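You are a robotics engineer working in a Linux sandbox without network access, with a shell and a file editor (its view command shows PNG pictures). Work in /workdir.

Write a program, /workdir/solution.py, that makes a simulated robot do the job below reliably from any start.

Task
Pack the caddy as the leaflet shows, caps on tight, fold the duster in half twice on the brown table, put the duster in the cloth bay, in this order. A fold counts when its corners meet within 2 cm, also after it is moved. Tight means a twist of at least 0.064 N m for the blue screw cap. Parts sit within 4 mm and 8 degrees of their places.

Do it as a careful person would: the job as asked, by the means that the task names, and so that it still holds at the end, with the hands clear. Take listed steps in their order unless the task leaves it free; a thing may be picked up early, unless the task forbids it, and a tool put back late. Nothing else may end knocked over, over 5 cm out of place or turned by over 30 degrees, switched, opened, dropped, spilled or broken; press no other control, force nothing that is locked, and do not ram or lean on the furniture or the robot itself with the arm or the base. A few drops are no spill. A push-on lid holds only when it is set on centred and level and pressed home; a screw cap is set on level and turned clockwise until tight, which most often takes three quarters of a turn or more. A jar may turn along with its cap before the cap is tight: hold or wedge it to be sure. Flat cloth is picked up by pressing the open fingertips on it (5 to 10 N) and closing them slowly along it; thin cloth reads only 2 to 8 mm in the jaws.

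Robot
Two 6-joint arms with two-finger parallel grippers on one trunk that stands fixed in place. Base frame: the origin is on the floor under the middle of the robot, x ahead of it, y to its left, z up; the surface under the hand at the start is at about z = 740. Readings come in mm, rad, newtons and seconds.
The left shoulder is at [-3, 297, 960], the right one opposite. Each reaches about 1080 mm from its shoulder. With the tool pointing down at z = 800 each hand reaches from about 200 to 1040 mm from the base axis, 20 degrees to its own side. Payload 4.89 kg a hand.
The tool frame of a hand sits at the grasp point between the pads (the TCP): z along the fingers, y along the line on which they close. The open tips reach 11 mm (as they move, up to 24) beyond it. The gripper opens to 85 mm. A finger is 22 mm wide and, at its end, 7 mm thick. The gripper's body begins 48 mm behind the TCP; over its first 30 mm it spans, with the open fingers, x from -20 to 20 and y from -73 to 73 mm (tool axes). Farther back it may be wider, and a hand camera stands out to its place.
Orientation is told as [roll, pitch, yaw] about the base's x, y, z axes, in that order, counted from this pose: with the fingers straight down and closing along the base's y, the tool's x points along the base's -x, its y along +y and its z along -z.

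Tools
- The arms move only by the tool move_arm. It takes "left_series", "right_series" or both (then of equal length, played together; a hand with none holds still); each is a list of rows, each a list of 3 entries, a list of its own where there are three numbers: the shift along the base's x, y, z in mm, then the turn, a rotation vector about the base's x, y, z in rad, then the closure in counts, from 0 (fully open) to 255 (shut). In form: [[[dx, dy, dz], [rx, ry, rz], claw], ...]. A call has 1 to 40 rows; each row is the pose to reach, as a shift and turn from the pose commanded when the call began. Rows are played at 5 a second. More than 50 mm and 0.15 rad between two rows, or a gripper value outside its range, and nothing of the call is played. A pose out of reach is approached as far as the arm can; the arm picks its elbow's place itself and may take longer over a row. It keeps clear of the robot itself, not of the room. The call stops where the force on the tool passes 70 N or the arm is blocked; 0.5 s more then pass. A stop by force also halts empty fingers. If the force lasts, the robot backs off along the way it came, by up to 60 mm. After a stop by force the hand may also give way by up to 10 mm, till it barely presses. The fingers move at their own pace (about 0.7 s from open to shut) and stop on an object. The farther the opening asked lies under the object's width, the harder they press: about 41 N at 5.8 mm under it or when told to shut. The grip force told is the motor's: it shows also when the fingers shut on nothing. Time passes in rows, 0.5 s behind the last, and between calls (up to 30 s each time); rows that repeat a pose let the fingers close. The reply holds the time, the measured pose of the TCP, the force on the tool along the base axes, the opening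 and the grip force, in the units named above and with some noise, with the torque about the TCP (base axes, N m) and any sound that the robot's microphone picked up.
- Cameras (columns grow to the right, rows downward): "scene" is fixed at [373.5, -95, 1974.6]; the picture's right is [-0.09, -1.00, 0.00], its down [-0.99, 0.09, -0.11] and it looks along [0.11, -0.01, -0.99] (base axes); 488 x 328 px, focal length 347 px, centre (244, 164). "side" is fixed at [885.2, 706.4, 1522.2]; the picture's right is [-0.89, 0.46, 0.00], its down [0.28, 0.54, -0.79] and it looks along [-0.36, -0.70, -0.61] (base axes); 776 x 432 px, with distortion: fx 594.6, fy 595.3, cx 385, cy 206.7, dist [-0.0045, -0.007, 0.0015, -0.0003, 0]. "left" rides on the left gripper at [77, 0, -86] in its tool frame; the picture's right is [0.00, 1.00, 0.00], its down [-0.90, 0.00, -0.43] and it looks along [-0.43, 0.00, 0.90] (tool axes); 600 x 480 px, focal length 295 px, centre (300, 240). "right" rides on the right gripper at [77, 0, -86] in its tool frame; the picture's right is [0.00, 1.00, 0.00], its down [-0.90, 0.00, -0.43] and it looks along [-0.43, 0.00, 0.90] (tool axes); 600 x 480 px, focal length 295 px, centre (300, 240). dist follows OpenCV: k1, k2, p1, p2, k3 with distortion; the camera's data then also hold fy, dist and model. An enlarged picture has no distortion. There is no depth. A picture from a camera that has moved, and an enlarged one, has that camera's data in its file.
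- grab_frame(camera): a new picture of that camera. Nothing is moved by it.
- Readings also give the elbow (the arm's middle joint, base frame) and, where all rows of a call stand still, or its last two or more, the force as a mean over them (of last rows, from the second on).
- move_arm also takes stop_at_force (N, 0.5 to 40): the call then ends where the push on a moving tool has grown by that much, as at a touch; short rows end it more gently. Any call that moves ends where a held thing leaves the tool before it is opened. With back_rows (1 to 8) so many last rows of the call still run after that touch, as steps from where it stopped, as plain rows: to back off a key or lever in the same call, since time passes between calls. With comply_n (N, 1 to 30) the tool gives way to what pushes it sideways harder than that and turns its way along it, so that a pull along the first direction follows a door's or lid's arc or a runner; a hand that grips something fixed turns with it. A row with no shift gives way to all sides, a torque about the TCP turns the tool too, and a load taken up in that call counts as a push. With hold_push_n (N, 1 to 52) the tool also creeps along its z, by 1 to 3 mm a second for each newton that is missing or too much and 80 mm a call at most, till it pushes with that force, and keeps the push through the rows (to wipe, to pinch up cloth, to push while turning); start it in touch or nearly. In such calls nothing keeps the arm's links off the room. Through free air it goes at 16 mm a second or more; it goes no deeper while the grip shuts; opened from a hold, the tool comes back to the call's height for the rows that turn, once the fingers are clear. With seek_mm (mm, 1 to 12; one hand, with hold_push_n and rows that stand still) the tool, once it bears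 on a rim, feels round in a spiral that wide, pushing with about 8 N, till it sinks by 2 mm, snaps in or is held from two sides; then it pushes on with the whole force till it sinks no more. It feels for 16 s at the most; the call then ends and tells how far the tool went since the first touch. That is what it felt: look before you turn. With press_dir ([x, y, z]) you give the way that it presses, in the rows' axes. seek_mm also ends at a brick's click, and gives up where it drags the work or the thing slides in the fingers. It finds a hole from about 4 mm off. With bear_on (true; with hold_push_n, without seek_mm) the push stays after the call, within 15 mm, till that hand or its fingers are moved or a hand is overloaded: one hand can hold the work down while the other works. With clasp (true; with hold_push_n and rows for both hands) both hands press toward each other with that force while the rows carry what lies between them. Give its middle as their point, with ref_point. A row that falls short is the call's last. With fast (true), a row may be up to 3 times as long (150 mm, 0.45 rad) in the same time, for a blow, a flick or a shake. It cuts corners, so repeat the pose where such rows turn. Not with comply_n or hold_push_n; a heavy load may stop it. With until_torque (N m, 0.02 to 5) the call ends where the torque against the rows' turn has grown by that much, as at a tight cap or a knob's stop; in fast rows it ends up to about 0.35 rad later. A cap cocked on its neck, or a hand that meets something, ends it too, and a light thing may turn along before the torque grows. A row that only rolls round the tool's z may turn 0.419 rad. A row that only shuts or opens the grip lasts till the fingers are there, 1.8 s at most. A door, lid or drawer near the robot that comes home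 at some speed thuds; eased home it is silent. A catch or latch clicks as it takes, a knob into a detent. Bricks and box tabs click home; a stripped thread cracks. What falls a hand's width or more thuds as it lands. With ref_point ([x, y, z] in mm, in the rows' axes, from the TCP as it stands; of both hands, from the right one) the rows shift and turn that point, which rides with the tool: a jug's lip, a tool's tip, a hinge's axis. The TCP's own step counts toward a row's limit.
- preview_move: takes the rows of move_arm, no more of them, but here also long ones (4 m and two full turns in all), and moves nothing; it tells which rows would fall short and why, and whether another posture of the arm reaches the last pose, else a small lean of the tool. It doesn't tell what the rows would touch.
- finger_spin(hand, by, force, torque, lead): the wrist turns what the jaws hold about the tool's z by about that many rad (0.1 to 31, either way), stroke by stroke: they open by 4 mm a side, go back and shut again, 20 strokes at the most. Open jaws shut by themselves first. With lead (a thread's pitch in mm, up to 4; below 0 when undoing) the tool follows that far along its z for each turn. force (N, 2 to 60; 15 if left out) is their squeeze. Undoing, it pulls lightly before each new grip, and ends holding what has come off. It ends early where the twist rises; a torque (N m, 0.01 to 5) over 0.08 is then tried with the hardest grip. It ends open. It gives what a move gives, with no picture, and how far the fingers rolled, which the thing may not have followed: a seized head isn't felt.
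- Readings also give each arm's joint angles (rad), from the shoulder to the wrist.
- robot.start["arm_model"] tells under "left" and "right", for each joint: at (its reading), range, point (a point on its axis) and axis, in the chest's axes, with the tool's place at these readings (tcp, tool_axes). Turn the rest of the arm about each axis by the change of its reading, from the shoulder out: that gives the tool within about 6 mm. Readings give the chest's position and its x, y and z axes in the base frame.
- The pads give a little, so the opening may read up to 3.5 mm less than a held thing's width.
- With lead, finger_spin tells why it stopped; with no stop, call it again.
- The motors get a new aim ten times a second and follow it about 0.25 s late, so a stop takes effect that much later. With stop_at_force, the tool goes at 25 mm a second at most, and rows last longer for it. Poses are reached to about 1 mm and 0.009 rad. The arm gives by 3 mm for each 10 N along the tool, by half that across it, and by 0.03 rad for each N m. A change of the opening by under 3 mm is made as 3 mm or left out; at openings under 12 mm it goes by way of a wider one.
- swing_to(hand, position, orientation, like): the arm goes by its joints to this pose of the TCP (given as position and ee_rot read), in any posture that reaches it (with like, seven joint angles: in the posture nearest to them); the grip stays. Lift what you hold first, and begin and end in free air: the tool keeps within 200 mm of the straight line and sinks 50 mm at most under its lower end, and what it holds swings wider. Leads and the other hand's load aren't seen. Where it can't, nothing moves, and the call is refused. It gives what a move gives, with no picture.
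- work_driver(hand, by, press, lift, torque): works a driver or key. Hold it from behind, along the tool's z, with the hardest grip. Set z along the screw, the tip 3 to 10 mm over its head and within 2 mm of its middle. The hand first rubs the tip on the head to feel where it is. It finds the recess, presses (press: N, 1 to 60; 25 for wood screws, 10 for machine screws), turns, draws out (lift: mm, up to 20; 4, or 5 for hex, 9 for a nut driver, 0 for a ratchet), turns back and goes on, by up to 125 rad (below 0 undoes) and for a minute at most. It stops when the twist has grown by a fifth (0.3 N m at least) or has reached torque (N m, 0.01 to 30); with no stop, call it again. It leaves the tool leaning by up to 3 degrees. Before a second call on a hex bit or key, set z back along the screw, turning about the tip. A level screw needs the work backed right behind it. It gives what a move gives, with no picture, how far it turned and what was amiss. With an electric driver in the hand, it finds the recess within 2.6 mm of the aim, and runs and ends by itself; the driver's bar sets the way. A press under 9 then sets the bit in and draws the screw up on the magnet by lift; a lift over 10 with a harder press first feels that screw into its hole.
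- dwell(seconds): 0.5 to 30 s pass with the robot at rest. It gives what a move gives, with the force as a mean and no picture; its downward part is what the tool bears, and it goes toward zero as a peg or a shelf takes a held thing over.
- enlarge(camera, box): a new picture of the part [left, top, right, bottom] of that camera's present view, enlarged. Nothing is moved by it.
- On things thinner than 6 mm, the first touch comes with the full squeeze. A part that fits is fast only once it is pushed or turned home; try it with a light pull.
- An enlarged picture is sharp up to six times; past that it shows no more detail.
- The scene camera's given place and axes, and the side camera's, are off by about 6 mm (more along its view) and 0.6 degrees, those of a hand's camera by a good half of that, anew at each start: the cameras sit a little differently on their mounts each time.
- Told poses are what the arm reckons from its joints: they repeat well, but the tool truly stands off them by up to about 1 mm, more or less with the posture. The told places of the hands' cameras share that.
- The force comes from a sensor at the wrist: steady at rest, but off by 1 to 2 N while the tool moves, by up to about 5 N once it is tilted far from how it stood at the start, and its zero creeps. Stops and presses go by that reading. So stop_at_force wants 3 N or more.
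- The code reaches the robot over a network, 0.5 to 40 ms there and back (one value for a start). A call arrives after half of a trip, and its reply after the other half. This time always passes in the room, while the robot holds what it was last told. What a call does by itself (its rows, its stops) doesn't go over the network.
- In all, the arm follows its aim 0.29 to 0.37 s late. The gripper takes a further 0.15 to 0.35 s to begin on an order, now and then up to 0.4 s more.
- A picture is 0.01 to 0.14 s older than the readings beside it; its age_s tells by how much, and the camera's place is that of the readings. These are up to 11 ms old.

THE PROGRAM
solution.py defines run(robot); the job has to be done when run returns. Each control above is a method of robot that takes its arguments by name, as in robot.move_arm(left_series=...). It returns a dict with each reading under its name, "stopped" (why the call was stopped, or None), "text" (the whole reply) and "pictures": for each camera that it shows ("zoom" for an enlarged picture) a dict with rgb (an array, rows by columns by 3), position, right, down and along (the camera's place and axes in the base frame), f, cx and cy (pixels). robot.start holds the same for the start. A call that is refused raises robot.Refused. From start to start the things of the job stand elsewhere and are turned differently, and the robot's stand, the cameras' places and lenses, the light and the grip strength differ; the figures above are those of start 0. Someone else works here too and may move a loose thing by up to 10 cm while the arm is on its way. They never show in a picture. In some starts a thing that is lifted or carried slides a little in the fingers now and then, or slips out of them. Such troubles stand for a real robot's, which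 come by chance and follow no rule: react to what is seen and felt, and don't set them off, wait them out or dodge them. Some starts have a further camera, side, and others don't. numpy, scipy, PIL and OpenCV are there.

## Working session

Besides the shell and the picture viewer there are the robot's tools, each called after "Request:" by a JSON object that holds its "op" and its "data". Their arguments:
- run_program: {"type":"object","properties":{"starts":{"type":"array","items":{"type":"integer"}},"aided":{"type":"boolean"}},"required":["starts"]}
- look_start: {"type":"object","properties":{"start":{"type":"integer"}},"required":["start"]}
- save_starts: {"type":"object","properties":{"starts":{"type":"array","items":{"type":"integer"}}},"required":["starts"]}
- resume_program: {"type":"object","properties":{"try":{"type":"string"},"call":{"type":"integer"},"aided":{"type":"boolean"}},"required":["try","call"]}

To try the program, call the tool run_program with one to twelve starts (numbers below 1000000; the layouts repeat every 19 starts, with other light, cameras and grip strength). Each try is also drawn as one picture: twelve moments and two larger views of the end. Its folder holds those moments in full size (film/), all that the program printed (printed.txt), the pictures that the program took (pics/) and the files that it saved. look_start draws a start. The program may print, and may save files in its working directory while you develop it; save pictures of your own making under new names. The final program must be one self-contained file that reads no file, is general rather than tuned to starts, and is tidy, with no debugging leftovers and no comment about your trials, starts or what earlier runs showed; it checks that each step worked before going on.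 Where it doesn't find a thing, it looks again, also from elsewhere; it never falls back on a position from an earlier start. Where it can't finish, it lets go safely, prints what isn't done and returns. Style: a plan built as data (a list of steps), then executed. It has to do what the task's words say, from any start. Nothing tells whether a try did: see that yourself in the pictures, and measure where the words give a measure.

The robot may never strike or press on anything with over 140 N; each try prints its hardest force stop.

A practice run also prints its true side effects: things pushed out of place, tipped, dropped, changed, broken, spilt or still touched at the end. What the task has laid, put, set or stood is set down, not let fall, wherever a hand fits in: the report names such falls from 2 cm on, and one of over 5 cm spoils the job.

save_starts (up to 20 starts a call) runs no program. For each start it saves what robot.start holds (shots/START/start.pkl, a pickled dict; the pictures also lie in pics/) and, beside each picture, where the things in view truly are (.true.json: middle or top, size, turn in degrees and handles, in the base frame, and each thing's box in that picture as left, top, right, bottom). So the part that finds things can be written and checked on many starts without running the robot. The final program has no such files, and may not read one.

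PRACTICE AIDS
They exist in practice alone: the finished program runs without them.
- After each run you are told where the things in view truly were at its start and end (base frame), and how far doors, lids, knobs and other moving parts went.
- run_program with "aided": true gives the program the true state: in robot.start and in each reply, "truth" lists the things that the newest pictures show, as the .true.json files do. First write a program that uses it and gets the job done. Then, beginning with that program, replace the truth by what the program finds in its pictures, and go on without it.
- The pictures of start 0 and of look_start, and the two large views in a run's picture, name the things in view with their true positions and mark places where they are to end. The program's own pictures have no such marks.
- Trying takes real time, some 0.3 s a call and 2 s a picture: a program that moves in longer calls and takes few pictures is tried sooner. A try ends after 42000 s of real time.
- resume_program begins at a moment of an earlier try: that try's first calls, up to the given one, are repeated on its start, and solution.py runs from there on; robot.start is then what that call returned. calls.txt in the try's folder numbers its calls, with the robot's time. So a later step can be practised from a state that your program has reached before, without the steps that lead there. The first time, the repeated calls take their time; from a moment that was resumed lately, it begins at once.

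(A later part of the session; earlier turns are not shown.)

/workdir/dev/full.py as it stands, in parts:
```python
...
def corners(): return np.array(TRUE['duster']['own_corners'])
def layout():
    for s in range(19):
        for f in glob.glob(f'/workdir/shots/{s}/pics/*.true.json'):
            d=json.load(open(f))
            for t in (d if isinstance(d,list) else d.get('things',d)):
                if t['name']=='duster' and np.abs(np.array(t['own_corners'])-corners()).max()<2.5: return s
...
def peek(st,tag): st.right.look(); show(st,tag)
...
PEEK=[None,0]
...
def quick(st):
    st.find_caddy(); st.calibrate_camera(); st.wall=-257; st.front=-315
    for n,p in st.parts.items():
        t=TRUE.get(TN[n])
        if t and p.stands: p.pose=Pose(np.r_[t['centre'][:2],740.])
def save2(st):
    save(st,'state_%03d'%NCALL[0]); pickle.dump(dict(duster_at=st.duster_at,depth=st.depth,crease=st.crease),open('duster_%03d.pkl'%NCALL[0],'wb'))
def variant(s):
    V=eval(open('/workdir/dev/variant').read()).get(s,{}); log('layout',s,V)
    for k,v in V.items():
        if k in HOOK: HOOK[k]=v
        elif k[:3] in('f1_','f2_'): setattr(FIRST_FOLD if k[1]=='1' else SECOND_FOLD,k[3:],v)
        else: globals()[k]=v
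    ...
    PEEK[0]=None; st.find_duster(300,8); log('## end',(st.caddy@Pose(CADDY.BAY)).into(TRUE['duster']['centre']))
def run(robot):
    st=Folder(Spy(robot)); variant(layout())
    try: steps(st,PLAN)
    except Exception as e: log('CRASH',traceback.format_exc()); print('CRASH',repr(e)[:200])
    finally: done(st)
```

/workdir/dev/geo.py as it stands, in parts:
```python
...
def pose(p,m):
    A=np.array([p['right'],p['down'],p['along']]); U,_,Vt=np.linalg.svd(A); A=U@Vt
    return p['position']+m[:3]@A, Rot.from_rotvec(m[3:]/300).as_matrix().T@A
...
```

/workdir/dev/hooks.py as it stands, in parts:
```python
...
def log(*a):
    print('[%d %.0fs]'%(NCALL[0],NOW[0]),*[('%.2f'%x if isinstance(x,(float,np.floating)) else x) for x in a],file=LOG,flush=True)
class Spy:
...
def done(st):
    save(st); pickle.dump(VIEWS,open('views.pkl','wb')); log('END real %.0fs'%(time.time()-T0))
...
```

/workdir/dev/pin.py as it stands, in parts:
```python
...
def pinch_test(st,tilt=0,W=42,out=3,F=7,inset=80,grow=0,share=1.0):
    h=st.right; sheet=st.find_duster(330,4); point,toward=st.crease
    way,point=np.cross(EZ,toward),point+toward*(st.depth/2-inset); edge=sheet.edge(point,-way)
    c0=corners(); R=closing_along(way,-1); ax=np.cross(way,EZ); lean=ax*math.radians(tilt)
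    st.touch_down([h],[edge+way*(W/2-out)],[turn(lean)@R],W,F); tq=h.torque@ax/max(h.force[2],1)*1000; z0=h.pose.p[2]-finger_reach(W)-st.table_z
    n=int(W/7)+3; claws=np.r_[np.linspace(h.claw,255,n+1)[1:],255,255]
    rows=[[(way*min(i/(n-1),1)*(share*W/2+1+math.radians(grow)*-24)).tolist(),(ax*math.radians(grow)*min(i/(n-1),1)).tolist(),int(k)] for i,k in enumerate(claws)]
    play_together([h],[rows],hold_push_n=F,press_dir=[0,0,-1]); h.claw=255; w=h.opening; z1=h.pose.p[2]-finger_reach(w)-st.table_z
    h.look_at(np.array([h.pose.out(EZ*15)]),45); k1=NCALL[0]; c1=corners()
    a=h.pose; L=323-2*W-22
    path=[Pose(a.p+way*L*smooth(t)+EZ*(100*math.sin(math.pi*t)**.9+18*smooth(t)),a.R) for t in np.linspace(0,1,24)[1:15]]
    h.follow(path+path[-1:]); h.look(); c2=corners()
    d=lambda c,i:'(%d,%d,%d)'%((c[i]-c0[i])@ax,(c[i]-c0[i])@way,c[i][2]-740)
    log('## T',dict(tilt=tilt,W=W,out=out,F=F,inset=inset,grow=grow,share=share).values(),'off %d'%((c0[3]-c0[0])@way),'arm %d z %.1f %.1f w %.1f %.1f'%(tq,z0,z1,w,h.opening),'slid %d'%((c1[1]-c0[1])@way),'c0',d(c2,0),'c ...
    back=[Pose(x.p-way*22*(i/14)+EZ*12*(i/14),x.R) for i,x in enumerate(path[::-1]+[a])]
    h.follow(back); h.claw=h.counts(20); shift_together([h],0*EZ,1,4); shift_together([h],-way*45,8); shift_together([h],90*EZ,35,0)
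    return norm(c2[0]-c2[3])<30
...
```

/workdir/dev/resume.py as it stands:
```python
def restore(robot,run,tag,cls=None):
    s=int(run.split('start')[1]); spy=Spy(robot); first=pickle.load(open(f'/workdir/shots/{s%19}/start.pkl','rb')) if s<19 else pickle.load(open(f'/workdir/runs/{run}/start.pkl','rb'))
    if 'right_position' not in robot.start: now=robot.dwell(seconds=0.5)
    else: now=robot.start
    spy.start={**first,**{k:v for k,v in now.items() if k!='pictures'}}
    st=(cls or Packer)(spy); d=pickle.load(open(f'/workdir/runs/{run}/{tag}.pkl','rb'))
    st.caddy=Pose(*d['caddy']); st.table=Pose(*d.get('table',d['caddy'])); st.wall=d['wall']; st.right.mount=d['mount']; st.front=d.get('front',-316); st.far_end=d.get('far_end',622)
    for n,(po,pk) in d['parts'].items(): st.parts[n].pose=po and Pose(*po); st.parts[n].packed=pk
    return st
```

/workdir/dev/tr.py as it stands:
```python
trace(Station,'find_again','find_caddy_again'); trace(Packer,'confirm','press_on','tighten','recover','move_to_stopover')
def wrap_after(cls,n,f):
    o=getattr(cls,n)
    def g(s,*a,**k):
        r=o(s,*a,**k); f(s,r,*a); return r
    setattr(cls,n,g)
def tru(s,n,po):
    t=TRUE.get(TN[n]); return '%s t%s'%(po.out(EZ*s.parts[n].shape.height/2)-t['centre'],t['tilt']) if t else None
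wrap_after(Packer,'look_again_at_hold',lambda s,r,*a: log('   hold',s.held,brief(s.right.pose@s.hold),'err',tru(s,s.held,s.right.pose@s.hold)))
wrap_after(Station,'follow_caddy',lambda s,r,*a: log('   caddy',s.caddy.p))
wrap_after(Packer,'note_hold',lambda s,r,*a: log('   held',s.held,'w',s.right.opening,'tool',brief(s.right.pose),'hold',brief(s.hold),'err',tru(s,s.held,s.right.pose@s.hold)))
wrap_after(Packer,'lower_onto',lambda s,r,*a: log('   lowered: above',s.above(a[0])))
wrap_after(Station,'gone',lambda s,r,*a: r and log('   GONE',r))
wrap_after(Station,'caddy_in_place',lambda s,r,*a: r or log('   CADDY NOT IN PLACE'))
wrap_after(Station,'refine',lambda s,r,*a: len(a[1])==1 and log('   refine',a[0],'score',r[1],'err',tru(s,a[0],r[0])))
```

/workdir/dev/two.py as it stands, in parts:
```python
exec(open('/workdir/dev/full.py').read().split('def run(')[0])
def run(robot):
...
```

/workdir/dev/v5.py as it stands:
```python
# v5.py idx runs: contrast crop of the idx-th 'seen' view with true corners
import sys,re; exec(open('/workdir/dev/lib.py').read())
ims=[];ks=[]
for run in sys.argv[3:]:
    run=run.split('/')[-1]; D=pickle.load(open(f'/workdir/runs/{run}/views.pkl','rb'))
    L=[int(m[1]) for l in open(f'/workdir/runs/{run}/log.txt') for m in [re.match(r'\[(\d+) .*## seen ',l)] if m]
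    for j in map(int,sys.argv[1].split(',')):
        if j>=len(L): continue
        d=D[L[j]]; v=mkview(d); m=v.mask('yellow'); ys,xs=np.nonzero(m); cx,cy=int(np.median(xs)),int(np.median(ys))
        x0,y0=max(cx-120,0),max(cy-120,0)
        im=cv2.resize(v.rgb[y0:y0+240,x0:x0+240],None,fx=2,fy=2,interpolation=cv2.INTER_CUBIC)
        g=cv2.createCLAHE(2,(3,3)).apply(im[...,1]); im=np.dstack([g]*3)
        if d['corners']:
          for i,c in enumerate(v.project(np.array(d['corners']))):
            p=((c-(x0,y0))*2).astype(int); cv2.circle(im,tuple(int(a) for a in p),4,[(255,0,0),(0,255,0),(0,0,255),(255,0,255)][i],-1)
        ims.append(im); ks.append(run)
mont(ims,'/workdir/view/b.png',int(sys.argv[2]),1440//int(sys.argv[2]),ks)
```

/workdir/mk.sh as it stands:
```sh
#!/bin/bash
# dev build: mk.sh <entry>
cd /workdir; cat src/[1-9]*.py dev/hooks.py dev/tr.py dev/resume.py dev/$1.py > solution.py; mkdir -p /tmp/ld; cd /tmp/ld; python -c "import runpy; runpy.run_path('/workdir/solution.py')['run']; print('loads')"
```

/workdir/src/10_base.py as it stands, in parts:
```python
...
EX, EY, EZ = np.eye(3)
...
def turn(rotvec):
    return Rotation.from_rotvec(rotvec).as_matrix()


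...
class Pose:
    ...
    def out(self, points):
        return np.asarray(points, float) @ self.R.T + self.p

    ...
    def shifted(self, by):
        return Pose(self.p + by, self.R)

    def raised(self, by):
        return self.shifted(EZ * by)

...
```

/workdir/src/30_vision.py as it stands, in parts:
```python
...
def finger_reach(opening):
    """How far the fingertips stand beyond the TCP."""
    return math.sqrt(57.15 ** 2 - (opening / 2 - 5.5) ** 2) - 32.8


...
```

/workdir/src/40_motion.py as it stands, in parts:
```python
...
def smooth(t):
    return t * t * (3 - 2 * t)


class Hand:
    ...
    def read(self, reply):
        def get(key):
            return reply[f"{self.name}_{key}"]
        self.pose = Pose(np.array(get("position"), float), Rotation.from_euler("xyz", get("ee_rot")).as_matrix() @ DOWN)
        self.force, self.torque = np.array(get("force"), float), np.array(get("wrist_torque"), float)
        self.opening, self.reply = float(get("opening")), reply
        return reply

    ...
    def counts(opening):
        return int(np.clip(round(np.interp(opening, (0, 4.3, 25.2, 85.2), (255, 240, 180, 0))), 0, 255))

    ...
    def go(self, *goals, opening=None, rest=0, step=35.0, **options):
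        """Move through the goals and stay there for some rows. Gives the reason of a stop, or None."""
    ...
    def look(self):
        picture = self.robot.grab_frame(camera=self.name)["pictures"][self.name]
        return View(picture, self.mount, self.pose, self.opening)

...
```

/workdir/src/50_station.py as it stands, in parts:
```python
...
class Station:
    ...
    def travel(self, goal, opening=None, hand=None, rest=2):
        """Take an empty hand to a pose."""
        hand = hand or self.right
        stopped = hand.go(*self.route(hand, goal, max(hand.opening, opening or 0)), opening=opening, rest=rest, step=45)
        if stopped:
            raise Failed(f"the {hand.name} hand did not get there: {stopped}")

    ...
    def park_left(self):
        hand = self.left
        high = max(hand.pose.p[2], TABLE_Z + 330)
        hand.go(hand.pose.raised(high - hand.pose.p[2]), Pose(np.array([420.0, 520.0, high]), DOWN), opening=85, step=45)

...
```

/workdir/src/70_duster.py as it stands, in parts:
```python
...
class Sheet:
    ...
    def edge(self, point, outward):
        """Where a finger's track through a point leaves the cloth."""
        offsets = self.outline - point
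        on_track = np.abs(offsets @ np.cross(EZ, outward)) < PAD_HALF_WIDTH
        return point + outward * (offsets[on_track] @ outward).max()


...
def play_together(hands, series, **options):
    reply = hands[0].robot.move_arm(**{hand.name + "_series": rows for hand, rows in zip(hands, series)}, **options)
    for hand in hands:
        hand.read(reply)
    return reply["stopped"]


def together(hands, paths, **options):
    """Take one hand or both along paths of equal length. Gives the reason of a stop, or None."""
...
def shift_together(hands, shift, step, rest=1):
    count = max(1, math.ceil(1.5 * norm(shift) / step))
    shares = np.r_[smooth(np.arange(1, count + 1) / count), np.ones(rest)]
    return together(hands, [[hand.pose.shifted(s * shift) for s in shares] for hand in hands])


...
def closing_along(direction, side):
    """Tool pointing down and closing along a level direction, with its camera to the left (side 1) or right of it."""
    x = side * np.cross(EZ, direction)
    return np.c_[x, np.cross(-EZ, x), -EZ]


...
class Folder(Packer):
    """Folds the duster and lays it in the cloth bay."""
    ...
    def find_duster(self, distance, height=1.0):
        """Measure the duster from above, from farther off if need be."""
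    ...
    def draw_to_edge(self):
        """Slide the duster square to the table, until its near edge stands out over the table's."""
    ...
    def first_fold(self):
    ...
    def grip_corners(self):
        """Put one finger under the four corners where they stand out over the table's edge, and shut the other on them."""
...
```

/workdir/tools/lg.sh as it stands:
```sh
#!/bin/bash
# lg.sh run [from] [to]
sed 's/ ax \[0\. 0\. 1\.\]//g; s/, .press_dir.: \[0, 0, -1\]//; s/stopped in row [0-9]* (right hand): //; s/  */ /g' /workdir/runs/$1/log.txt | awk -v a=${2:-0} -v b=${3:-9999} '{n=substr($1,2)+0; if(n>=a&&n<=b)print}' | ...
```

```bash
cd /workdir && grep -v "preview_move" runs/035_start2/log.txt | sed 's/^\[[^]]*\] //' | cut -c1-230 | head -50
```

```text
near left axes [ 0.17 -0.   -0.98] [-0.57  0.   -0.82]
None None
go None None
PV 0 0 75 left hand would fall short: row 1, 2 (row 1: the arm would meet the other arm; short by 5.0 mm and 0.035 rad; another posture of the arm reaches the last pose) right hand would fall short: row 1 (row 1: the arm would mee
PV 0 0 90 every row is in reach
PV 10 10 75 every row is in reach
PV 10 10 90 every row is in reach
PV 15 15 75 left hand would fall short: row 3 (row 3: the arm would meet the robot's body; short by 31.0 mm and 0.0 rad; another posture of the arm reaches the last pose)
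PV 15 15 90 left hand would fall short: row 3 (row 3: the arm would meet the robot's body; short by 31.0 mm and 0.0 rad; another posture of the arm reaches the last pose)
PV 20 20 75 left hand would fall short: row 2, 3 (row 2: the arm would meet the robot's body; short by 10.0 mm and 0.0 rad; another posture of the arm reaches the last pose)
PV 20 20 90 left hand would fall short: row 2, 3 (row 2: the arm would meet the robot's body; short by 10.0 mm and 0.0 rad; another posture of the arm reaches the last pose)
PV 0 25 75 every row is in reach
PV 0 25 90 every row is in reach
PV 0 35 75 every row is in reach
PV 0 35 90 every row is in reach
PV 10 25 75 every row is in reach
PV 10 25 90 every row is in reach
PV 10 35 75 every row is in reach
PV 10 35 90 every row is in reach
PV 25 25 75 left hand would fall short: row 2, 3, 4 (row 2: the arm would meet the robot's body; short by 33.0 mm and 0.0 rad; another posture of the arm reaches the last pose)
PV 25 25 90 left hand would fall short: row 2, 3, 4 (row 2: the arm would meet the robot's body; short by 33.0 mm and 0.0 rad; another posture of the arm reaches the last pose)
near right axes [ 0.17 -0.   -0.98] [-0.57  0.   -0.82]
None None
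go None None
PV 0 0 75 left hand would fall short: row 1 (row 1: the arm would meet the other arm; short by 33.0 mm and 0.227 rad; no clear posture reaches the last pose from here; it does with the tool turned by [0.0, 0.262, 0.0] rad about th
PV 0 0 90 left hand would fall short: row 1 (row 1: the arm would meet the other arm; short by 25.0 mm and 0.192 rad; no clear posture reaches the last pose from here; it does with the tool turned by [0.0, 0.262, 0.0] rad about th
PV 10 10 75 left hand would fall short: row 3, 4 (row 3: the arm would meet the other arm; short by 23.0 mm and 0.0 rad; another posture of the arm reaches the last pose) right hand would fall short: row 2, 3 (row 2: the arm would
PV 10 10 90 left hand would fall short: row 3 (row 3: the arm would meet the other arm; short by 44.0 mm and 0.0 rad; another posture of the arm reaches the last pose) right hand would fall short: row 2, 3 (row 2: the arm would me
PV 15 15 75 every row is in reach
PV 15 15 90 every row is in reach
PV 20 20 75 every row is in reach
PV 20 20 90 every row is in reach
PV 0 25 75 left hand would fall short: row 4 (row 4: the arm would meet the other arm; short by 166.0 mm and 0.0 rad; another posture of the arm reaches the last pose) right hand would fall short: row 2, 3, 4 (row 2: the arm would
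PV 0 25 90 every row is in reach
PV 0 35 75 every row is in reach
PV 0 35 90 every row is in reach
PV 10 25 75 every row is in reach
PV 10 25 90 every row is in reach
PV 10 35 75 every row is in reach
PV 10 35 90 every row is in reach
PV 25 25 75 every row is in reach
PV 25 25 90 every row is in reach
```

```bash
cd /workdir && cat > dev/f2.py <<'E'
exec(open('/workdir/dev/full.py').read().split('def run(')[0])
def fold2(st,inset=48,far=28,lean=15,W=46,out=7,tilt=1.5,short=(20,16),height=18,sweep=52,arc=100,du=-5,rel=None,F=7,peeks=1):
    hs=[st.left,st.right]; sheet=st.find_duster(380,4); point,toward=st.crease; way=np.cross(EZ,toward)
    pts=[point+toward*(st.depth/2-inset),point+toward*far]
    edges,places=[sheet.edge(p,-way) for p in pts],[sheet.edge(p,way) for p in pts]
    Rs=[closing_along(way,-1),turn(-way*math.radians(lean))@closing_along(way,1)]; ax=np.cross(way,EZ); tl=ax*math.radians(tilt); c00=corners()
    def pk(tag):
        if not peeks: return
        hs[0].look(); c=corners(); f=lambda p:'(%d,%d,%d)'%(-(p-c00[1])@toward,-(p-c00[1])@way,p[2]-740)
        log('## P',tag,'tip',f(hs[0].pose.out(EZ*finger_reach(hs[0].opening))),'c0',f(c[0]),'c3',f(c[3]),'c1',f(c[1]),'c2',f(c[2]),'w',hs[0].opening,hs[1].opening)
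    poses=[Pose(e+way*(W/2-out)-R[:,2]*finger_reach(W)+EZ*(7+abs(R[2,0])*11),turn(tl)@R) for e,R in zip(edges,Rs)]
    st.travel(poses[1].raised(70),W,st.right,rest=0)
    log('left',st.left.go(poses[0].raised(90).shifted(-way*90),poses[0].raised(70),opening=W))
    shift_together(hs,-70*EZ,25,2)
    for _ in range(3):
        together(hs,[[h.pose]*6 for h in hs],hold_push_n=F,press_dir=[0,0,-1])
        if min(h.force[2] for h in hs)>F-2: break
    n=int(W/7)+3; claws=np.r_[np.linspace(hs[0].claw,255,n+1)[1:],255,255]
    rows=[[(way*min(i/(n-1),1)*(W/2+1)).tolist(),[0,0,0],int(k)] for i,k in enumerate(claws)]
    play_together(hs,[rows]*2,hold_push_n=F,press_dir=[0,0,-1]); pk('pinch')
    paths=[]
    for h,place,sh,R in zip(hs,places,short,Rs):
        h.claw=255; start=h.pose.p; goal=place-way*(W-out+1+sh)+EZ*height-toward*du-R[:,2]*finger_reach(0)
        paths.append([Pose(start+(goal-start)*smooth(t)+EZ*arc*math.sin(math.pi*t)**.9,turn(tl*(1-smooth(t)))@R) for t in np.linspace(0,1,24)[1:]])
    log('flip',together(hs,paths)); pk('down')
    for h in hs: h.claw=h.counts(rel or height)
    shift_together(hs,0*EZ,1,4); pk('open')
    shift_together(hs,way*sweep,8); pk('swept')
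    shift_together(hs,90*EZ,35,0); st.duster_at=(edges[0]+edges[1]+3*places[0]+3*places[1])/8
    st.left.go(st.left.pose.shifted(-way*100)); st.park_left()
def run(robot):
    st=Folder(Spy(robot)); V=eval(open('/workdir/dev/variant').read())[layout()]; log('layout',0,V)
    try:
        quick(st); st.draw_to_edge(); st.first_fold(); save2(st); fold2(st,**V); st.grip_corners(); PEEK[0]=None
        st.right.go(st.right.pose.shifted(np.array([30,-40,60.]))); peek(st,'lifted')
    except Exception as e: log('CRASH',traceback.format_exc()); print('CRASH',repr(e)[:200])
    finally: done(st)
E
sed -i "s/^wrap_after(Folder,'hook_poses',lambda s,r,\*a: PEEK.__setitem__.*$//" dev/full.py
cat > dev/variant <<'E'
{0:dict(),1:dict(inset=56,far=24),2:dict(),3:dict(inset=42),
 4:dict(W=54,sweep=60),10:dict(W=54,sweep=60,inset=56,far=24),9:dict(height=24),12:dict(height=14)}
E
./mk.sh f2
```

```text
loads
```

Request:
{"op": "run_program", "data": {"starts": [0,1,2,3,4,9,10,12], "aided": true}}

```text
start 0: the program ran to its end; ended at 212 s after 72 calls; force stops 0; side effects: kit cloth is still touched; picture: runs/036_start0/film.png
truly, at the start (base frame, mm): dropper bottle middle [524.0, -175.0, 785.0], turned 159.0 degrees; red spray can middle [521.0, -246.0, 793.0], turned -53.0 degrees; dust blower middle [550.0, -386.0, 796.0], turned -77.0 degrees; polish jar middle [549.0, -483.0, 764.0], turned -93.0 degrees; swab tube middle [526.0, -563.0, 778.0], turned -131.0 degrees; soft dusting brush middle [442.0, -434.0, 759.0], turned -2.0 degrees; stiff flux brush middle [478.0, -435.0, 759.0], turned -2.0 degrees; blue screw cap middle [465.0, -153.0, 750.0], turned -114.0 degrees; red snap cap middle [433.0, -266.0, 755.0], turned -157.0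 degrees; green push cap middle [587.0, -145.0, 748.0], turned 104.0 degrees; duster middle [630.0, 72.0, 741.0], its own corners [[440.0, 213.0, 742.0], [489.0, -107.0, 741.0], [809.0, -63.0, 741.0], [760.0, 256.0, 741.0]], 100% lying open; brown table top [744.0, -170.0, 740.0], turned -90.0 degrees; cloth bay top [709.0, -283.0, 746.0], turned -90.0 degrees; brush rest middle [461.0, -420.0, 749.0], turned -92.0 degrees; teal caddy middle [709.0, -360.0, 766.0], turned -90.0 degrees; label middle [652.0, 375.0, 815.0], turned -90.0 degrees
truly, at the end (base frame, mm): dropper bottle middle [524.0, -175.0, 785.0], turned 159.0 degrees; red spray can middle [521.0, -246.0, 793.0], turned -53.0 degrees; dust blower middle [550.0, -386.0, 796.0], turned -77.0 degrees; polish jar middle [549.0, -483.0, 764.0], turned -93.0 degrees; swab tube middle [526.0, -563.0, 778.0], turned -131.0 degrees; soft dusting brush middle [442.0, -434.0, 759.0], turned -2.0 degrees; stiff flux brush middle [478.0, -435.0, 759.0], turned -2.0 degrees; blue screw cap middle [465.0, -153.0, 750.0], turned -114.0 degrees; red snap cap middle [433.0, -266.0, 755.0], turned -157.0 degrees; green push cap middle [587.0, -145.0, 748.0], turned 104.0 degrees; duster middle [454.0, -52.0, 756.0], its own corners [[402.0, -49.0, 753.0], [410.0, -112.0, 812.0], [410.0, -118.0, 819.0], [406.0, -116.0, 818.0]], 24% lying open; brown table top [744.0, -170.0, 740.0], turned -90.0 degrees; cloth bay top [709.0, -283.0, 746.0], turned -90.0 degrees; brush rest middle [461.0, -420.0, 749.0], turned -92.0 degrees; mailer right front ear middle [467.0, 589.0, 741.0], turned to -0.0 degrees (shut 90.0, open 0.0); wire reel middle [504.0, 395.0, 750.0], turned -90.0 degrees
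truly, parts that move: mailer right front ear turns from 90 (shut) to 0 (open) degrees: -0 at the start, -0 to -0 on the way, -0 at the end; mailer right inner wall turns from 90 (shut) to 0 (open) degrees: 0 at the start, 0 to 0 on the way, 0 at the end

start 1: the program ran to its end; ended at 214 s after 68 calls; force stops 0; side effects: kit cloth is still touched; picture: runs/036_start1/film.png
truly, at the start (base frame, mm): dropper bottle middle [515.0, -220.0, 785.0], turned 104.0 degrees; red spray can middle [499.0, -285.0, 793.0], turned -97.0 degrees; dust blower middle [504.0, -374.0, 796.0], turned -99.0 degrees; polish jar middle [503.0, -467.0, 764.0], turned -89.0 degrees; swab tube middle [515.0, -548.0, 778.0], turned -178.0 degrees; soft dusting brush middle [380.0, -454.0, 759.0], turned 5.0 degrees; stiff flux brush middle [416.0, -451.0, 759.0], turned 5.0 degrees; blue screw cap middle [461.0, -177.0, 750.0], turned -1.0 degrees; red snap cap middle [403.0, -265.0, 755.0], turned -92.0 degrees; green push cap middle [402.0, -334.0, 748.0], turned 150.0 degrees; duster middle [589.0, 70.0, 741.0], its own corners [[439.0, 253.0, 742.0], [410.0, -69.0, 741.0], [731.0, -105.0, 741.0], [760.0, 216.0, 741.0]], 100% lying open; brown table top [694.0, -170.0, 740.0], turned -90.0 degrees; cloth bay top [659.0, -283.0, 746.0], turned -90.0 degrees; brush rest middle [397.0, -438.0, 749.0], turned -85.0 degrees; teal caddy middle [659.0, -360.0, 766.0], turned -90.0 degrees; label middle [602.0, 375.0, 815.0], turned -90.0 degrees
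truly, at the end (base frame, mm): dropper bottle middle [515.0, -220.0, 785.0], turned 104.0 degrees; red spray can middle [499.0, -285.0, 793.0], turned -97.0 degrees; dust blower middle [504.0, -374.0, 796.0], turned -99.0 degrees; polish jar middle [503.0, -467.0, 764.0], turned -89.0 degrees; swab tube middle [515.0, -548.0, 778.0], turned -178.0 degrees; soft dusting brush middle [380.0, -454.0, 759.0], turned 5.0 degrees; stiff flux brush middle [416.0, -451.0, 759.0], turned 5.0 degrees; blue screw cap middle [461.0, -177.0, 750.0], turned -1.0 degrees; red snap cap middle [403.0, -265.0, 755.0], turned -92.0 degrees; green push cap middle [402.0, -334.0, 748.0], turned 150.0 degrees; duster middle [400.0, -52.0, 756.0], its own corners [[355.0, -117.0, 816.0], [362.0, -113.0, 808.0], [364.0, -122.0, 815.0], [351.0, -115.0, 814.0]], 25% lying open; brown table top [694.0, -170.0, 740.0], turned -90.0 degrees; cloth bay top [659.0, -283.0, 746.0], turned -90.0 degrees; brush rest middle [397.0, -438.0, 749.0], turned -85.0 degrees; mailer right front ear middle [417.0, 589.0, 741.0], turned to -0.0 degrees (shut 90.0, open 0.0); mailer right inner wall middle [506.0, 511.0, 741.0], turned to 0.0 degrees (shut 90.0, open 0.0)
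truly, parts that move: mailer right inner wall turns from 90 (shut) to 0 (open) degrees: 0 at the start, 0 to 0 on the way, 0 at the end; mailer right wall top turns from 90 (shut) to 0 (open) degrees: 0 at the start, 0 to 0 on the way, 0 at the end; mailer right front ear turns from 90 (shut) to 0 (open) degrees: -0 at the start, -0 to -0 on the way, -0 at the end

start 2: the program ran to its end; ended at 218 s after 71 calls; force stops 0; side effects: kit cloth is still touched; picture: runs/036_start2/film.png
truly, at the start (base frame, mm): dropper bottle middle [447.0, -169.0, 785.0], turned -148.0 degrees; red spray can middle [425.0, -260.0, 793.0], turned -79.0 degrees; dust blower middle [445.0, -377.0, 796.0], turned -66.0 degrees; polish jar middle [442.0, -506.0, 764.0], turned -73.0 degrees; swab tube middle [500.0, -574.0, 778.0], turned 102.0 degrees; soft dusting brush middle [337.0, -445.0, 759.0], turned 5.0 degrees; stiff flux brush middle [373.0, -442.0, 759.0], turned 5.0 degrees; blue screw cap middle [382.0, -158.0, 750.0], turned 176.0 degrees; red snap cap middle [341.0, -270.0, 755.0], turned -101.0 degrees; green push cap middle [371.0, -337.0, 748.0], turned -84.0 degrees; duster middle [538.0, 67.0, 741.0], its own corners [[350.0, 212.0, 742.0], [394.0, -109.0, 741.0], [715.0, -72.0, 741.0], [671.0, 249.0, 741.0]], 100% lying open; brown table top [644.0, -170.0, 740.0], turned -90.0 degrees; cloth bay top [609.0, -283.0, 746.0], turned -90.0 degrees; brush rest middle [355.0, -428.0, 749.0], turned -85.0 degrees; teal caddy middle [609.0, -360.0, 766.0], turned -90.0 degrees; cleaning kit leaflet middle [859.0, -245.0, 873.0], turned -87.0 degrees
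truly, at the end (base frame, mm): dropper bottle middle [447.0, -169.0, 785.0], turned -148.0 degrees; red spray can middle [425.0, -260.0, 793.0], turned -79.0 degrees; dust blower middle [445.0, -377.0, 796.0], turned -66.0 degrees; polish jar middle [442.0, -506.0, 764.0], turned -73.0 degrees; swab tube middle [500.0, -574.0, 778.0], turned 102.0 degrees; soft dusting brush middle [337.0, -445.0, 759.0], turned 5.0 degrees; stiff flux brush middle [373.0, -442.0, 759.0], turned 5.0 degrees; blue screw cap middle [382.0, -158.0, 750.0], turned 176.0 degrees; red snap cap middle [341.0, -270.0, 755.0], turned -101.0 degrees; green push cap middle [371.0, -337.0, 748.0], turned -84.0 degrees; duster middle [348.0, -58.0, 758.0], its own corners [[300.0, -119.0, 813.0], [312.0, -120.0, 811.0], [311.0, -124.0, 817.0], [298.0, -119.0, 811.0]], 22% lying open; brown table top [644.0, -170.0, 740.0], turned -90.0 degrees; cloth bay top [609.0, -283.0, 746.0], turned -90.0 degrees; brush rest middle [355.0, -428.0, 749.0], turned -85.0 degrees; label middle [552.0, 375.0, 815.0], turned -90.0 degrees; mailer right inner wall middle [456.0, 511.0, 741.0], turned to 0.0 degrees (shut 90.0, open 0.0)
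truly, parts that move: mailer right inner wall turns from 90 (shut) to 0 (open) degrees: 0 at the start, 0 to 0 on the way, 0 at the end; mailer right wall top turns from 90 (shut) to 0 (open) degrees: 0 at the start, 0 to 0 on the way, 0 at the end

start 3: the program ran to its end; ended at 62 s after 20 calls; force stops 0; side effects: none; picture: runs/036_start3/film.png
truly, at the start (base frame, mm): dropper bottle middle [615.0, -258.0, 785.0], turned -92.0 degrees; red spray can middle [586.0, -331.0, 793.0], turned -90.0 degrees; dust blower middle [604.0, -444.0, 796.0], turned -102.0 degrees; polish jar middle [602.0, -536.0, 764.0], turned -87.0 degrees; swab tube middle [499.0, -617.0, 778.0], turned -28.0 degrees; soft dusting brush middle [486.0, -509.0, 759.0], turned 0.0 degrees; stiff flux brush middle [522.0, -509.0, 759.0], turned 0.0 degrees; blue screw cap middle [699.0, -194.0, 750.0], turned -167.0 degrees; red snap cap middle [510.0, -319.0, 755.0], turned 51.0 degrees; green push cap middle [527.0, -398.0, 748.0], turned 42.0 degrees; duster middle [707.0, -5.0, 741.0], its own corners [[530.0, 153.0, 742.0], [550.0, -170.0, 741.0], [873.0, -156.0, 741.0], [853.0, 166.0, 741.0]], 100% lying open; brown table top [794.0, -220.0, 740.0], turned -90.0 degrees; cloth bay top [759.0, -333.0, 746.0], turned -90.0 degrees; brush rest middle [505.0, -494.0, 749.0], turned -90.0 degrees; label middle [702.0, 325.0, 815.0], turned -90.0 degrees; wire reel middle [554.0, 345.0, 750.0], turned -90.0 degrees
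truly, at the end (base frame, mm): dropper bottle middle [615.0, -258.0, 785.0], turned -92.0 degrees; red spray can middle [586.0, -331.0, 793.0], turned -90.0 degrees; dust blower middle [604.0, -444.0, 796.0], turned -102.0 degrees; polish jar middle [602.0, -536.0, 764.0], turned -87.0 degrees; swab tube middle [499.0, -617.0, 778.0], turned -28.0 degrees; soft dusting brush middle [486.0, -509.0, 759.0], turned 0.0 degrees; stiff flux brush middle [522.0, -509.0, 759.0], turned 0.0 degrees; blue screw cap middle [699.0, -194.0, 750.0], turned -167.0 degrees; red snap cap middle [510.0, -319.0, 755.0], turned 51.0 degrees; green push cap middle [527.0, -398.0, 748.0], turned 42.0 degrees; duster middle [707.0, -5.0, 741.0], its own corners [[530.0, 153.0, 742.0], [550.0, -170.0, 741.0], [873.0, -156.0, 741.0], [853.0, 166.0, 741.0]], 100% lying open; brown table top [794.0, -220.0, 740.0], turned -90.0 degrees; cloth bay top [759.0, -333.0, 746.0], turned -90.0 degrees; mailer right front ear middle [517.0, 539.0, 741.0], turned to -0.0 degrees (shut 90.0, open 0.0); mailer front wall middle [516.0, 660.0, 741.0], turned to 0.0 degrees (shut 90.0, open 0.0); mailer right outer wall middle [606.0, 530.0, 741.0], turned to -0.0 degrees (shut 90.0, open 0.0)
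truly, parts that move: mailer right front ear turns from 90 (shut) to 0 (open) degrees: -0 at the start, -0 to -0 on the way, -0 at the end; mailer front wall turns from 90 (shut) to 0 (open) degrees: 0 at the start, 0 to 0 on the way, 0 at the end; mailer right outer wall turns from 90 (shut) to 0 (open) degrees: -0 at the start, -0 to -0 on the way, -0 at the end
CRASH Failed('the duster was not found')

start 4: the program ran to its end; ended at 222 s after 76 calls; force stops 0; side effects: kit cloth is still touched; picture: runs/036_start4/film.png
truly, at the start (base frame, mm): dropper bottle middle [474.0, -166.0, 785.0], turned 12.0 degrees; red spray can middle [602.0, -267.0, 793.0], turned -123.0 degrees; dust blower middle [589.0, -367.0, 796.0], turned -97.0 degrees; polish jar middle [593.0, -482.0, 764.0], turned -112.0 degrees; swab tube middle [577.0, -556.0, 778.0], turned -37.0 degrees; soft dusting brush middle [494.0, -460.0, 759.0], turned 0.0 degrees; stiff flux brush middle [530.0, -460.0, 759.0], turned 0.0 degrees; blue screw cap middle [538.0, -230.0, 750.0], turned 104.0 degrees; red snap cap middle [593.0, -157.0, 755.0], turned -96.0 degrees; green push cap middle [526.0, -328.0, 748.0], turned -92.0 degrees; duster middle [669.0, 82.0, 741.0], its own corners [[504.0, 251.0, 742.0], [503.0, -72.0, 741.0], [826.0, -80.0, 741.0], [827.0, 243.0, 741.0]], 100% lying open; brown table top [794.0, -170.0, 740.0], turned -90.0 degrees; cloth bay top [759.0, -283.0, 746.0], turned -90.0 degrees; brush rest middle [513.0, -445.0, 749.0], turned -90.0 degrees; teal caddy middle [759.0, -360.0, 766.0], turned -90.0 degrees
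truly, at the end (base frame, mm): dropper bottle middle [476.0, -163.0, 785.0], turned 8.0 degrees; red spray can middle [602.0, -267.0, 793.0], turned -123.0 degrees; dust blower middle [589.0, -367.0, 796.0], turned -97.0 degrees; polish jar middle [593.0, -482.0, 764.0], turned -112.0 degrees; swab tube middle [577.0, -556.0, 778.0], turned -37.0 degrees; soft dusting brush middle [494.0, -460.0, 759.0], turned 0.0 degrees; stiff flux brush middle [530.0, -460.0, 759.0], turned 0.0 degrees; blue screw cap middle [538.0, -230.0, 750.0], turned 104.0 degrees; red snap cap middle [593.0, -157.0, 755.0], turned -96.0 degrees; green push cap middle [526.0, -328.0, 748.0], turned -92.0 degrees; duster middle [503.0, -55.0, 755.0], its own corners [[441.0, -56.0, 752.0], [465.0, -114.0, 814.0], [462.0, -118.0, 819.0], [452.0, -53.0, 748.0]], 22% lying open; brown table top [794.0, -170.0, 740.0], turned -90.0 degrees; cloth bay top [759.0, -283.0, 746.0], turned -90.0 degrees; brush rest middle [513.0, -445.0, 749.0], turned -90.0 degrees; mailer right front ear middle [517.0, 589.0, 741.0], turned to -0.0 degrees (shut 90.0, open 0.0); wire reel middle [554.0, 395.0, 750.0], turned -90.0 degrees
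truly, parts that move: mailer right inner wall turns from 90 (shut) to 0 (open) degrees: 0 at the start, 0 to 0 on the way, 0 at the end; mailer right wall top turns from 90 (shut) to 0 (open) degrees: 0 at the start, 0 to 0 on the way, 0 at the end; mailer right front ear turns from 90 (shut) to 0 (open) degrees: -0 at the start, -0 to -0 on the way, -0 at the end

start 9: the program ran to its end; ended at 212 s after 70 calls; force stops 0; side effects: kit cloth is still touched; picture: runs/036_start9/film.png
truly, at the start (base frame, mm): dropper bottle middle [526.0, -212.0, 785.0], turned 101.0 degrees; red spray can middle [600.0, -306.0, 793.0], turned -70.0 degrees; dust blower middle [604.0, -468.0, 796.0], turned -93.0 degrees; polish jar middle [600.0, -553.0, 764.0], turned -98.0 degrees; swab tube middle [502.0, -616.0, 778.0], turned 142.0 degrees; soft dusting brush middle [486.0, -494.0, 759.0], turned 4.0 degrees; stiff flux brush middle [522.0, -492.0, 759.0], turned 4.0 degrees; blue screw cap middle [605.0, -238.0, 750.0], turned 103.0 degrees; red snap cap middle [521.0, -309.0, 755.0], turned -9.0 degrees; green push cap middle [643.0, -632.0, 748.0], turned -140.0 degrees; duster middle [713.0, 30.0, 741.0], its own corners [[529.0, 179.0, 742.0], [564.0, -142.0, 741.0], [886.0, -113.0, 741.0], [851.0, 208.0, 741.0]], 100% lying open; brown table top [794.0, -220.0, 740.0], turned -90.0 degrees; cloth bay top [759.0, -333.0, 746.0], turned -90.0 degrees; brush rest middle [504.0, -478.0, 749.0], turned -86.0 degrees; teal caddy middle [759.0, -410.0, 766.0], turned -90.0 degrees
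truly, at the end (base frame, mm): dropper bottle middle [526.0, -212.0, 785.0], turned 101.0 degrees; red spray can middle [600.0, -306.0, 793.0], turned -70.0 degrees; dust blower middle [604.0, -468.0, 796.0], turned -93.0 degrees; polish jar middle [600.0, -553.0, 764.0], turned -98.0 degrees; swab tube middle [502.0, -616.0, 778.0], turned 142.0 degrees; soft dusting brush middle [486.0, -494.0, 759.0], turned 4.0 degrees; stiff flux brush middle [522.0, -492.0, 759.0], turned 4.0 degrees; blue screw cap middle [605.0, -238.0, 750.0], turned 103.0 degrees; red snap cap middle [521.0, -309.0, 755.0], turned -9.0 degrees; green push cap middle [643.0, -632.0, 748.0], turned -140.0 degrees; duster middle [494.0, -76.0, 750.0], its own corners [[411.0, -109.0, 768.0], [465.0, -172.0, 813.0], [463.0, -177.0, 819.0], [416.0, -123.0, 763.0]], 31% lying open; brown table top [794.0, -220.0, 740.0], turned -90.0 degrees; cloth bay top [759.0, -333.0, 746.0], turned -90.0 degrees; brush rest middle [504.0, -478.0, 749.0], turned -86.0 degrees; mailer right front ear middle [517.0, 539.0, 741.0], turned to -0.0 degrees (shut 90.0, open 0.0); mailer front wall middle [516.0, 660.0, 741.0], turned to 0.0 degrees (shut 90.0, open 0.0)
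truly, parts that move: mailer right front ear turns from 90 (shut) to 0 (open) degrees: -0 at the start, -0 to -0 on the way, -0 at the end; mailer front wall turns from 90 (shut) to 0 (open) degrees: 0 at the start, 0 to 0 on the way, 0 at the end; mailer right outer wall turns from 90 (shut) to 0 (open) degrees: -0 at the start, -0 to -0 on the way, -0 at the end

start 10: the program ran to its end; ended at 214 s after 71 calls; force stops 0; side effects: kit cloth is still touched; picture: runs/036_start10/film.png
truly, at the start (base frame, mm): dropper bottle middle [426.0, -310.0, 785.0], turned -79.0 degrees; red spray can middle [434.0, -378.0, 793.0], turned -79.0 degrees; dust blower middle [431.0, -478.0, 796.0], turned -79.0 degrees; polish jar middle [352.0, -247.0, 764.0], turned 94.0 degrees; swab tube middle [491.0, -689.0, 778.0], turned -55.0 degrees; soft dusting brush middle [352.0, -608.0, 759.0], turned -13.0 degrees; stiff flux brush middle [387.0, -616.0, 759.0], turned -13.0 degrees; blue screw cap middle [494.0, -236.0, 750.0], turned 42.0 degrees; red snap cap middle [349.0, -320.0, 755.0], turned -10.0 degrees; green push cap middle [335.0, -394.0, 748.0], turned -100.0 degrees; duster middle [554.0, -30.0, 741.0], its own corners [[378.0, 128.0, 742.0], [397.0, -195.0, 741.0], [720.0, -182.0, 741.0], [701.0, 141.0, 741.0]], 100% lying open; brown table top [644.0, -270.0, 740.0], turned -90.0 degrees; cloth bay top [609.0, -383.0, 746.0], turned -90.0 degrees; brush rest middle [373.0, -597.0, 749.0], turned -103.0 degrees; teal caddy middle [609.0, -460.0, 766.0], turned -90.0 degrees; label middle [552.0, 275.0, 815.0], turned -90.0 degrees
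truly, at the end (base frame, mm): dropper bottle middle [426.0, -310.0, 785.0], turned -79.0 degrees; red spray can middle [434.0, -378.0, 793.0], turned -79.0 degrees; dust blower middle [431.0, -478.0, 796.0], turned -79.0 degrees; polish jar middle [352.0, -247.0, 764.0], turned 94.0 degrees; swab tube middle [491.0, -689.0, 778.0], turned -55.0 degrees; soft dusting brush middle [352.0, -608.0, 759.0], turned -13.0 degrees; stiff flux brush middle [387.0, -616.0, 759.0], turned -13.0 degrees; blue screw cap middle [494.0, -236.0, 750.0], turned 42.0 degrees; red snap cap middle [349.0, -320.0, 755.0], turned -10.0 degrees; green push cap middle [335.0, -394.0, 748.0], turned -100.0 degrees; duster middle [338.0, -139.0, 754.0], its own corners [[255.0, -141.0, 739.0], [314.0, -213.0, 811.0], [316.0, -217.0, 819.0], [244.0, -155.0, 726.0]], 27% lying open; brown table top [644.0, -270.0, 740.0], turned -90.0 degrees; cloth bay top [609.0, -383.0, 746.0], turned -90.0 degrees; mailer right outer wall middle [456.0, 480.0, 741.0], turned to -0.0 degrees (shut 90.0, open 0.0); mailer right front ear middle [367.0, 489.0, 741.0], turned to -0.0 degrees (shut 90.0, open 0.0); mailer right wall top middle [456.0, 445.0, 741.0], turned to 0.0 degrees (shut 90.0, open 0.0)
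truly, parts that move: mailer right outer wall turns from 90 (shut) to 0 (open) degrees: -0 at the start, -0 to -0 on the way, -0 at the end; mailer right front ear turns from 90 (shut) to 0 (open) degrees: -0 at the start, -0 to -0 on the way, -0 at the end; mailer right wall top turns from 90 (shut) to 0 (open) degrees: 0 at the start, 0 to 0 on the way, 0 at the end

start 12: the program ran to its end; ended at 210 s after 71 calls; force stops 0; side effects: kit cloth is still touched; picture: runs/036_start12/film.png
truly, at the start (base frame, mm): dropper bottle middle [580.0, -298.0, 785.0], turned -116.0 degrees; red spray can middle [547.0, -405.0, 793.0], turned -128.0 degrees; dust blower middle [590.0, -515.0, 796.0], turned -100.0 degrees; polish jar middle [600.0, -629.0, 764.0], turned 131.0 degrees; swab tube middle [560.0, -739.0, 778.0], turned 141.0 degrees; soft dusting brush middle [481.0, -615.0, 759.0], turned 6.0 degrees; stiff flux brush middle [517.0, -611.0, 759.0], turned 6.0 degrees; blue screw cap middle [519.0, -305.0, 750.0], turned -83.0 degrees; red snap cap middle [492.0, -727.0, 755.0], turned -5.0 degrees; green push cap middle [498.0, -472.0, 748.0], turned -100.0 degrees; duster middle [683.0, -79.0, 741.0], its own corners [[513.0, 85.0, 742.0], [521.0, -238.0, 741.0], [844.0, -237.0, 741.0], [837.0, 86.0, 741.0]], 100% lying open; brown table top [794.0, -320.0, 740.0], turned -90.0 degrees; cloth bay top [759.0, -433.0, 746.0], turned -90.0 degrees; label middle [702.0, 225.0, 815.0], turned -90.0 degrees; wire reel middle [554.0, 245.0, 750.0], turned -90.0 degrees; label feeder middle [745.0, 225.0, 777.0], turned -90.0 degrees
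truly, at the end (base frame, mm): dropper bottle middle [580.0, -298.0, 785.0], turned -116.0 degrees; red spray can middle [547.0, -405.0, 793.0], turned -128.0 degrees; dust blower middle [590.0, -515.0, 796.0], turned -100.0 degrees; polish jar middle [600.0, -629.0, 764.0], turned 131.0 degrees; swab tube middle [560.0, -739.0, 778.0], turned 141.0 degrees; soft dusting brush middle [481.0, -615.0, 759.0], turned 6.0 degrees; stiff flux brush middle [517.0, -611.0, 759.0], turned 6.0 degrees; blue screw cap middle [519.0, -305.0, 750.0], turned -83.0 degrees; red snap cap middle [492.0, -727.0, 755.0], turned -5.0 degrees; green push cap middle [498.0, -472.0, 748.0], turned -100.0 degrees; duster middle [501.0, -128.0, 748.0], its own corners [[427.0, 21.0, 703.0], [464.0, -269.0, 813.0], [461.0, -274.0, 818.0], [407.0, 14.0, 713.0]], 49% lying open; brown table top [794.0, -320.0, 740.0], turned -90.0 degrees; cloth bay top [759.0, -433.0, 746.0], turned -90.0 degrees; brush rest middle [498.0, -598.0, 749.0], turned -84.0 degrees; mailer front wall middle [516.0, 560.0, 741.0], turned to 0.0 degrees (shut 90.0, open 0.0); mailer right front ear middle [517.0, 439.0, 741.0], turned to -0.0 degrees (shut 90.0, open 0.0)
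truly, parts that move: mailer right front ear turns from 90 (shut) to 0 (open) degrees: -0 at the start, -0 to -0 on the way, -0 at the end; mailer right inner wall turns from 90 (shut) to 0 (open) degrees: 0 at the start, 0 to 0 on the way, 0 at the end; mailer right outer wall turns from 90 (shut) to 0 (open) degrees: -0 at the start, -0 to -0 on the way, -0 at the end; mailer right wall top turns from 90 (shut) to 0 (open) degrees: 0 at the start, 0 to 0 on the way, 0 at the end; mailer front wall turns from 90 (shut) to 0 (open) degrees: 0 at the start, 0 to 0 on the way, 0 at the end
```

```bash
cd /workdir; cat > tools/f2.sh <<'E'
#!/bin/bash
cd /workdir; for r in runs/$1_*; do echo "== $r $(grep -h '] layout' $r/log.txt | cut -d' ' -f5-)"; grep -h "## P\|CRASH\|\] flip [^N]\|\] left [^N]" $r/log.txt | sed 's/.*## P //' | grep -v "^open" | cut -c1-150; grep -h '## seen\|## lifted' $r/log.txt | tail -n +4 | sed 's/.*## //; s/, /,/g'; done
E
chmod +x tools/f2.sh; tools/f2.sh 036; python dev/v5.py 3 4 runs/036_*; tools/lg.sh 036_start3 | tail -12 | cut -c1-200
```

```text
== runs/036_start0 {}
pinch tip (44,274,1) c0 (9,290,7) c3 (1,272,28) c1 (2,6,-1) c2 (2,0,10) w 3.10 3.10
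down tip (41,75,75) c0 (5,91,82) c3 (0,62,102) c1 (2,7,-1) c2 (1,1,9) w 3.10 2.40
swept tip (39,54,75) c0 (29,100,6) c3 (0,6,0) c1 (2,7,-2) c2 (1,0,0) w 18.40 18.40
seen 3d 104 c1 [-327,289,-2] rel [[-1,-7,2],[-3,-2,2],[26,93,8]] top 766 open 0.28 w 85.20
lifted 3d 96 c1 [-296,250,72] rel [[0,-6,7],[-4,-4,6],[-8,63,-59]] top 819 open 0.24 w 3.10
== runs/036_start1 {'inset': 56, 'far': 24}
pinch tip (54,273,2) c0 (12,288,4) c3 (3,278,30) c1 (5,7,1) c2 (6,-1,11) w 3.00 6.70
down tip (50,64,65) c0 (9,81,69) c3 (11,36,85) c1 (5,7,1) c2 (5,-2,9) w 3.30 2.20
swept tip (49,43,65) c0 (-1,9,15) c3 (-4,4,-6) c1 (5,7,-2) c2 (5,-2,0) w 18.10 17.80
seen 3d 22 c1 [-325,290,-1] rel [[1,-10,2],[-10,-4,-4],[-7,1,17]] top 761 open 0.29 w 84.70
lifted 3d 15 c1 [-295,248,69] rel [[2,-9,7],[-11,-2,6],[-7,-4,8]] top 816 open 0.25 w 3.70
== runs/036_start10 {'W': 54, 'sweep': 60, 'inset': 56, 'far': 24}
pinch tip (56,267,2) c0 (21,281,32) c3 (4,255,26) c1 (6,6,1) c2 (9,0,12) w 7.30 8.40
down tip (51,125,103) c0 (6,145,112) c3 (-2,113,121) c1 (6,6,1) c2 (8,1,11) w 2.90 2.40
swept tip (50,100,102) c0 (-2,140,3) c3 (-20,135,-9) c1 (6,6,1) c2 (7,0,7) w 18.00 18.50
seen 3d 139 c1 [-325,289,1] rel [[1,-6,6],[-27,128,-10],[-9,133,2]] top 805 open 0.30 w 85.10
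lifted 3d 133 c1 [-294,248,71] rel [[2,-4,8],[-70,58,-85],[-59,72,-72]] top 819 open 0.27 w 2.40
== runs/036_start12 {'height': 14}
pinch tip (44,278,1) c0 (4,292,8) c3 (-1,268,30) c1 (1,3,0) c2 (0,-1,9) w 6.10 6.40
down tip (44,264,48) c0 (3,278,51) c3 (-4,258,74) c1 (2,0,0) c2 (0,-5,9) w 2.90 2.60
swept tip (43,227,47) c0 (5,319,1) c3 (1,313,14) c1 (2,0,0) c2 (0,-5,9) w 14.70 14.40
seen 3d 324 c1 [-328,280,0] rel [[-3,-4,9],[1,314,14],[5,320,1]] top 754 open 0.53 w 85.10
lifted 3d 318 c1 [-295,241,73] rel [[-3,-5,5],[-57,283,-100],[-37,290,-110]] top 818 open 0.49 w 2.60
== runs/036_start2 {}
pinch tip (45,277,2) c0 (12,290,17) c3 (5,281,38) c1 (2,5,0) c2 (1,0,9) w 2.80 2.40
down tip (39,55,16) c0 (6,68,31) c3 (-1,55,52) c1 (5,0,-1) c2 (3,-6,1) w 2.80 2.40
swept tip (39,18,15) c0 (-3,13,29) c3 (-7,2,20) c1 (5,0,-1) c2 (3,-6,1) w 17.50 18.50
seen 3d 16 c1 [-325,280,-4] rel [[-2,-6,2],[-11,1,-6],[-11,6,6]] top 763 open 0.28 w 85.00
lifted 3d 15 c1 [-295,241,71] rel [[-1,-4,6],[-14,1,0],[-12,1,2]] top 817 open 0.22 w 3.50
== runs/036_start3 {'inset': 42}
[20 62s] CRASH Traceback (most recent call last):
== runs/036_start4 {'W': 54, 'sweep': 60}
pinch tip (45,272,1) c0 (10,281,3) c3 (13,295,12) c1 (4,7,1) c2 (1,5,12) w 3.60 7.60
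down tip (38,71,54) c0 (4,81,56) c3 (7,94,66) c1 (3,7,1) c2 (0,3,8) w 3.60 7.20
swept tip (37,46,54) c0 (10,103,8) c3 (16,103,15) c1 (4,7,1) c2 (0,2,5) w 18.40 18.40
seen 3d 102 c1 [-325,284,1] rel [[-5,-4,4],[12,96,14],[6,96,7]] top 780 open 0.27 w 85.00
lifted 3d 97 c1 [-293,245,74] rel [[-3,-4,5],[-13,61,-66],[-24,58,-62]] top 819 open 0.22 w 2.50
== runs/036_start9 {'height': 24}
pinch tip (44,278,1) c0 (8,288,16) c3 (5,278,36) c1 (4,4,1) c2 (3,0,11) w 4.80 5.50
down tip (41,139,109) c0 (4,149,118) c3 (20,114,133) c1 (5,-1,1) c2 (4,-5,10) w 3.00 2.20
swept tip (40,93,109) c0 (-18,94,6) c3 (-13,82,-7) c1 (5,-1,1) c2 (3,-6,7) w 23.70 24.40
seen 3d 104 c1 [-326,277,1] rel [[-2,-5,6],[-18,85,-8],[-23,97,5]] top 760 open 0.35 w 85.10
lifted 3d 100 c1 [-294,238,73] rel [[-2,-5,6],[-49,49,-50],[-54,63,-45]] top 819 open 0.31 w 1.90
 quick(st); st.draw_to_edge(); st.first_fold(); save2(st); fold2(st,**V); st.grip_corners(); PEEK[0]=None
 ~~~~~~~~~~~~~~~^^
 File "solution.py", line 1634, in draw_to_edge
 sheet, hands, toward = self.find_duster(450), [self.left, self.right], -self.table.R[:, 0]
 ~~~~~~~~~~~~~~~~^^^^^
 File "solution.py", line 1857, in g
 r=o(s,*a,**k); f(s,r,*a); return r
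 File "solution.py", line 1618, in find_duster
 raise Failed("the duster was not found")
<run_path>.Failed: the duster was not found

[20 62s] END real 92s
```

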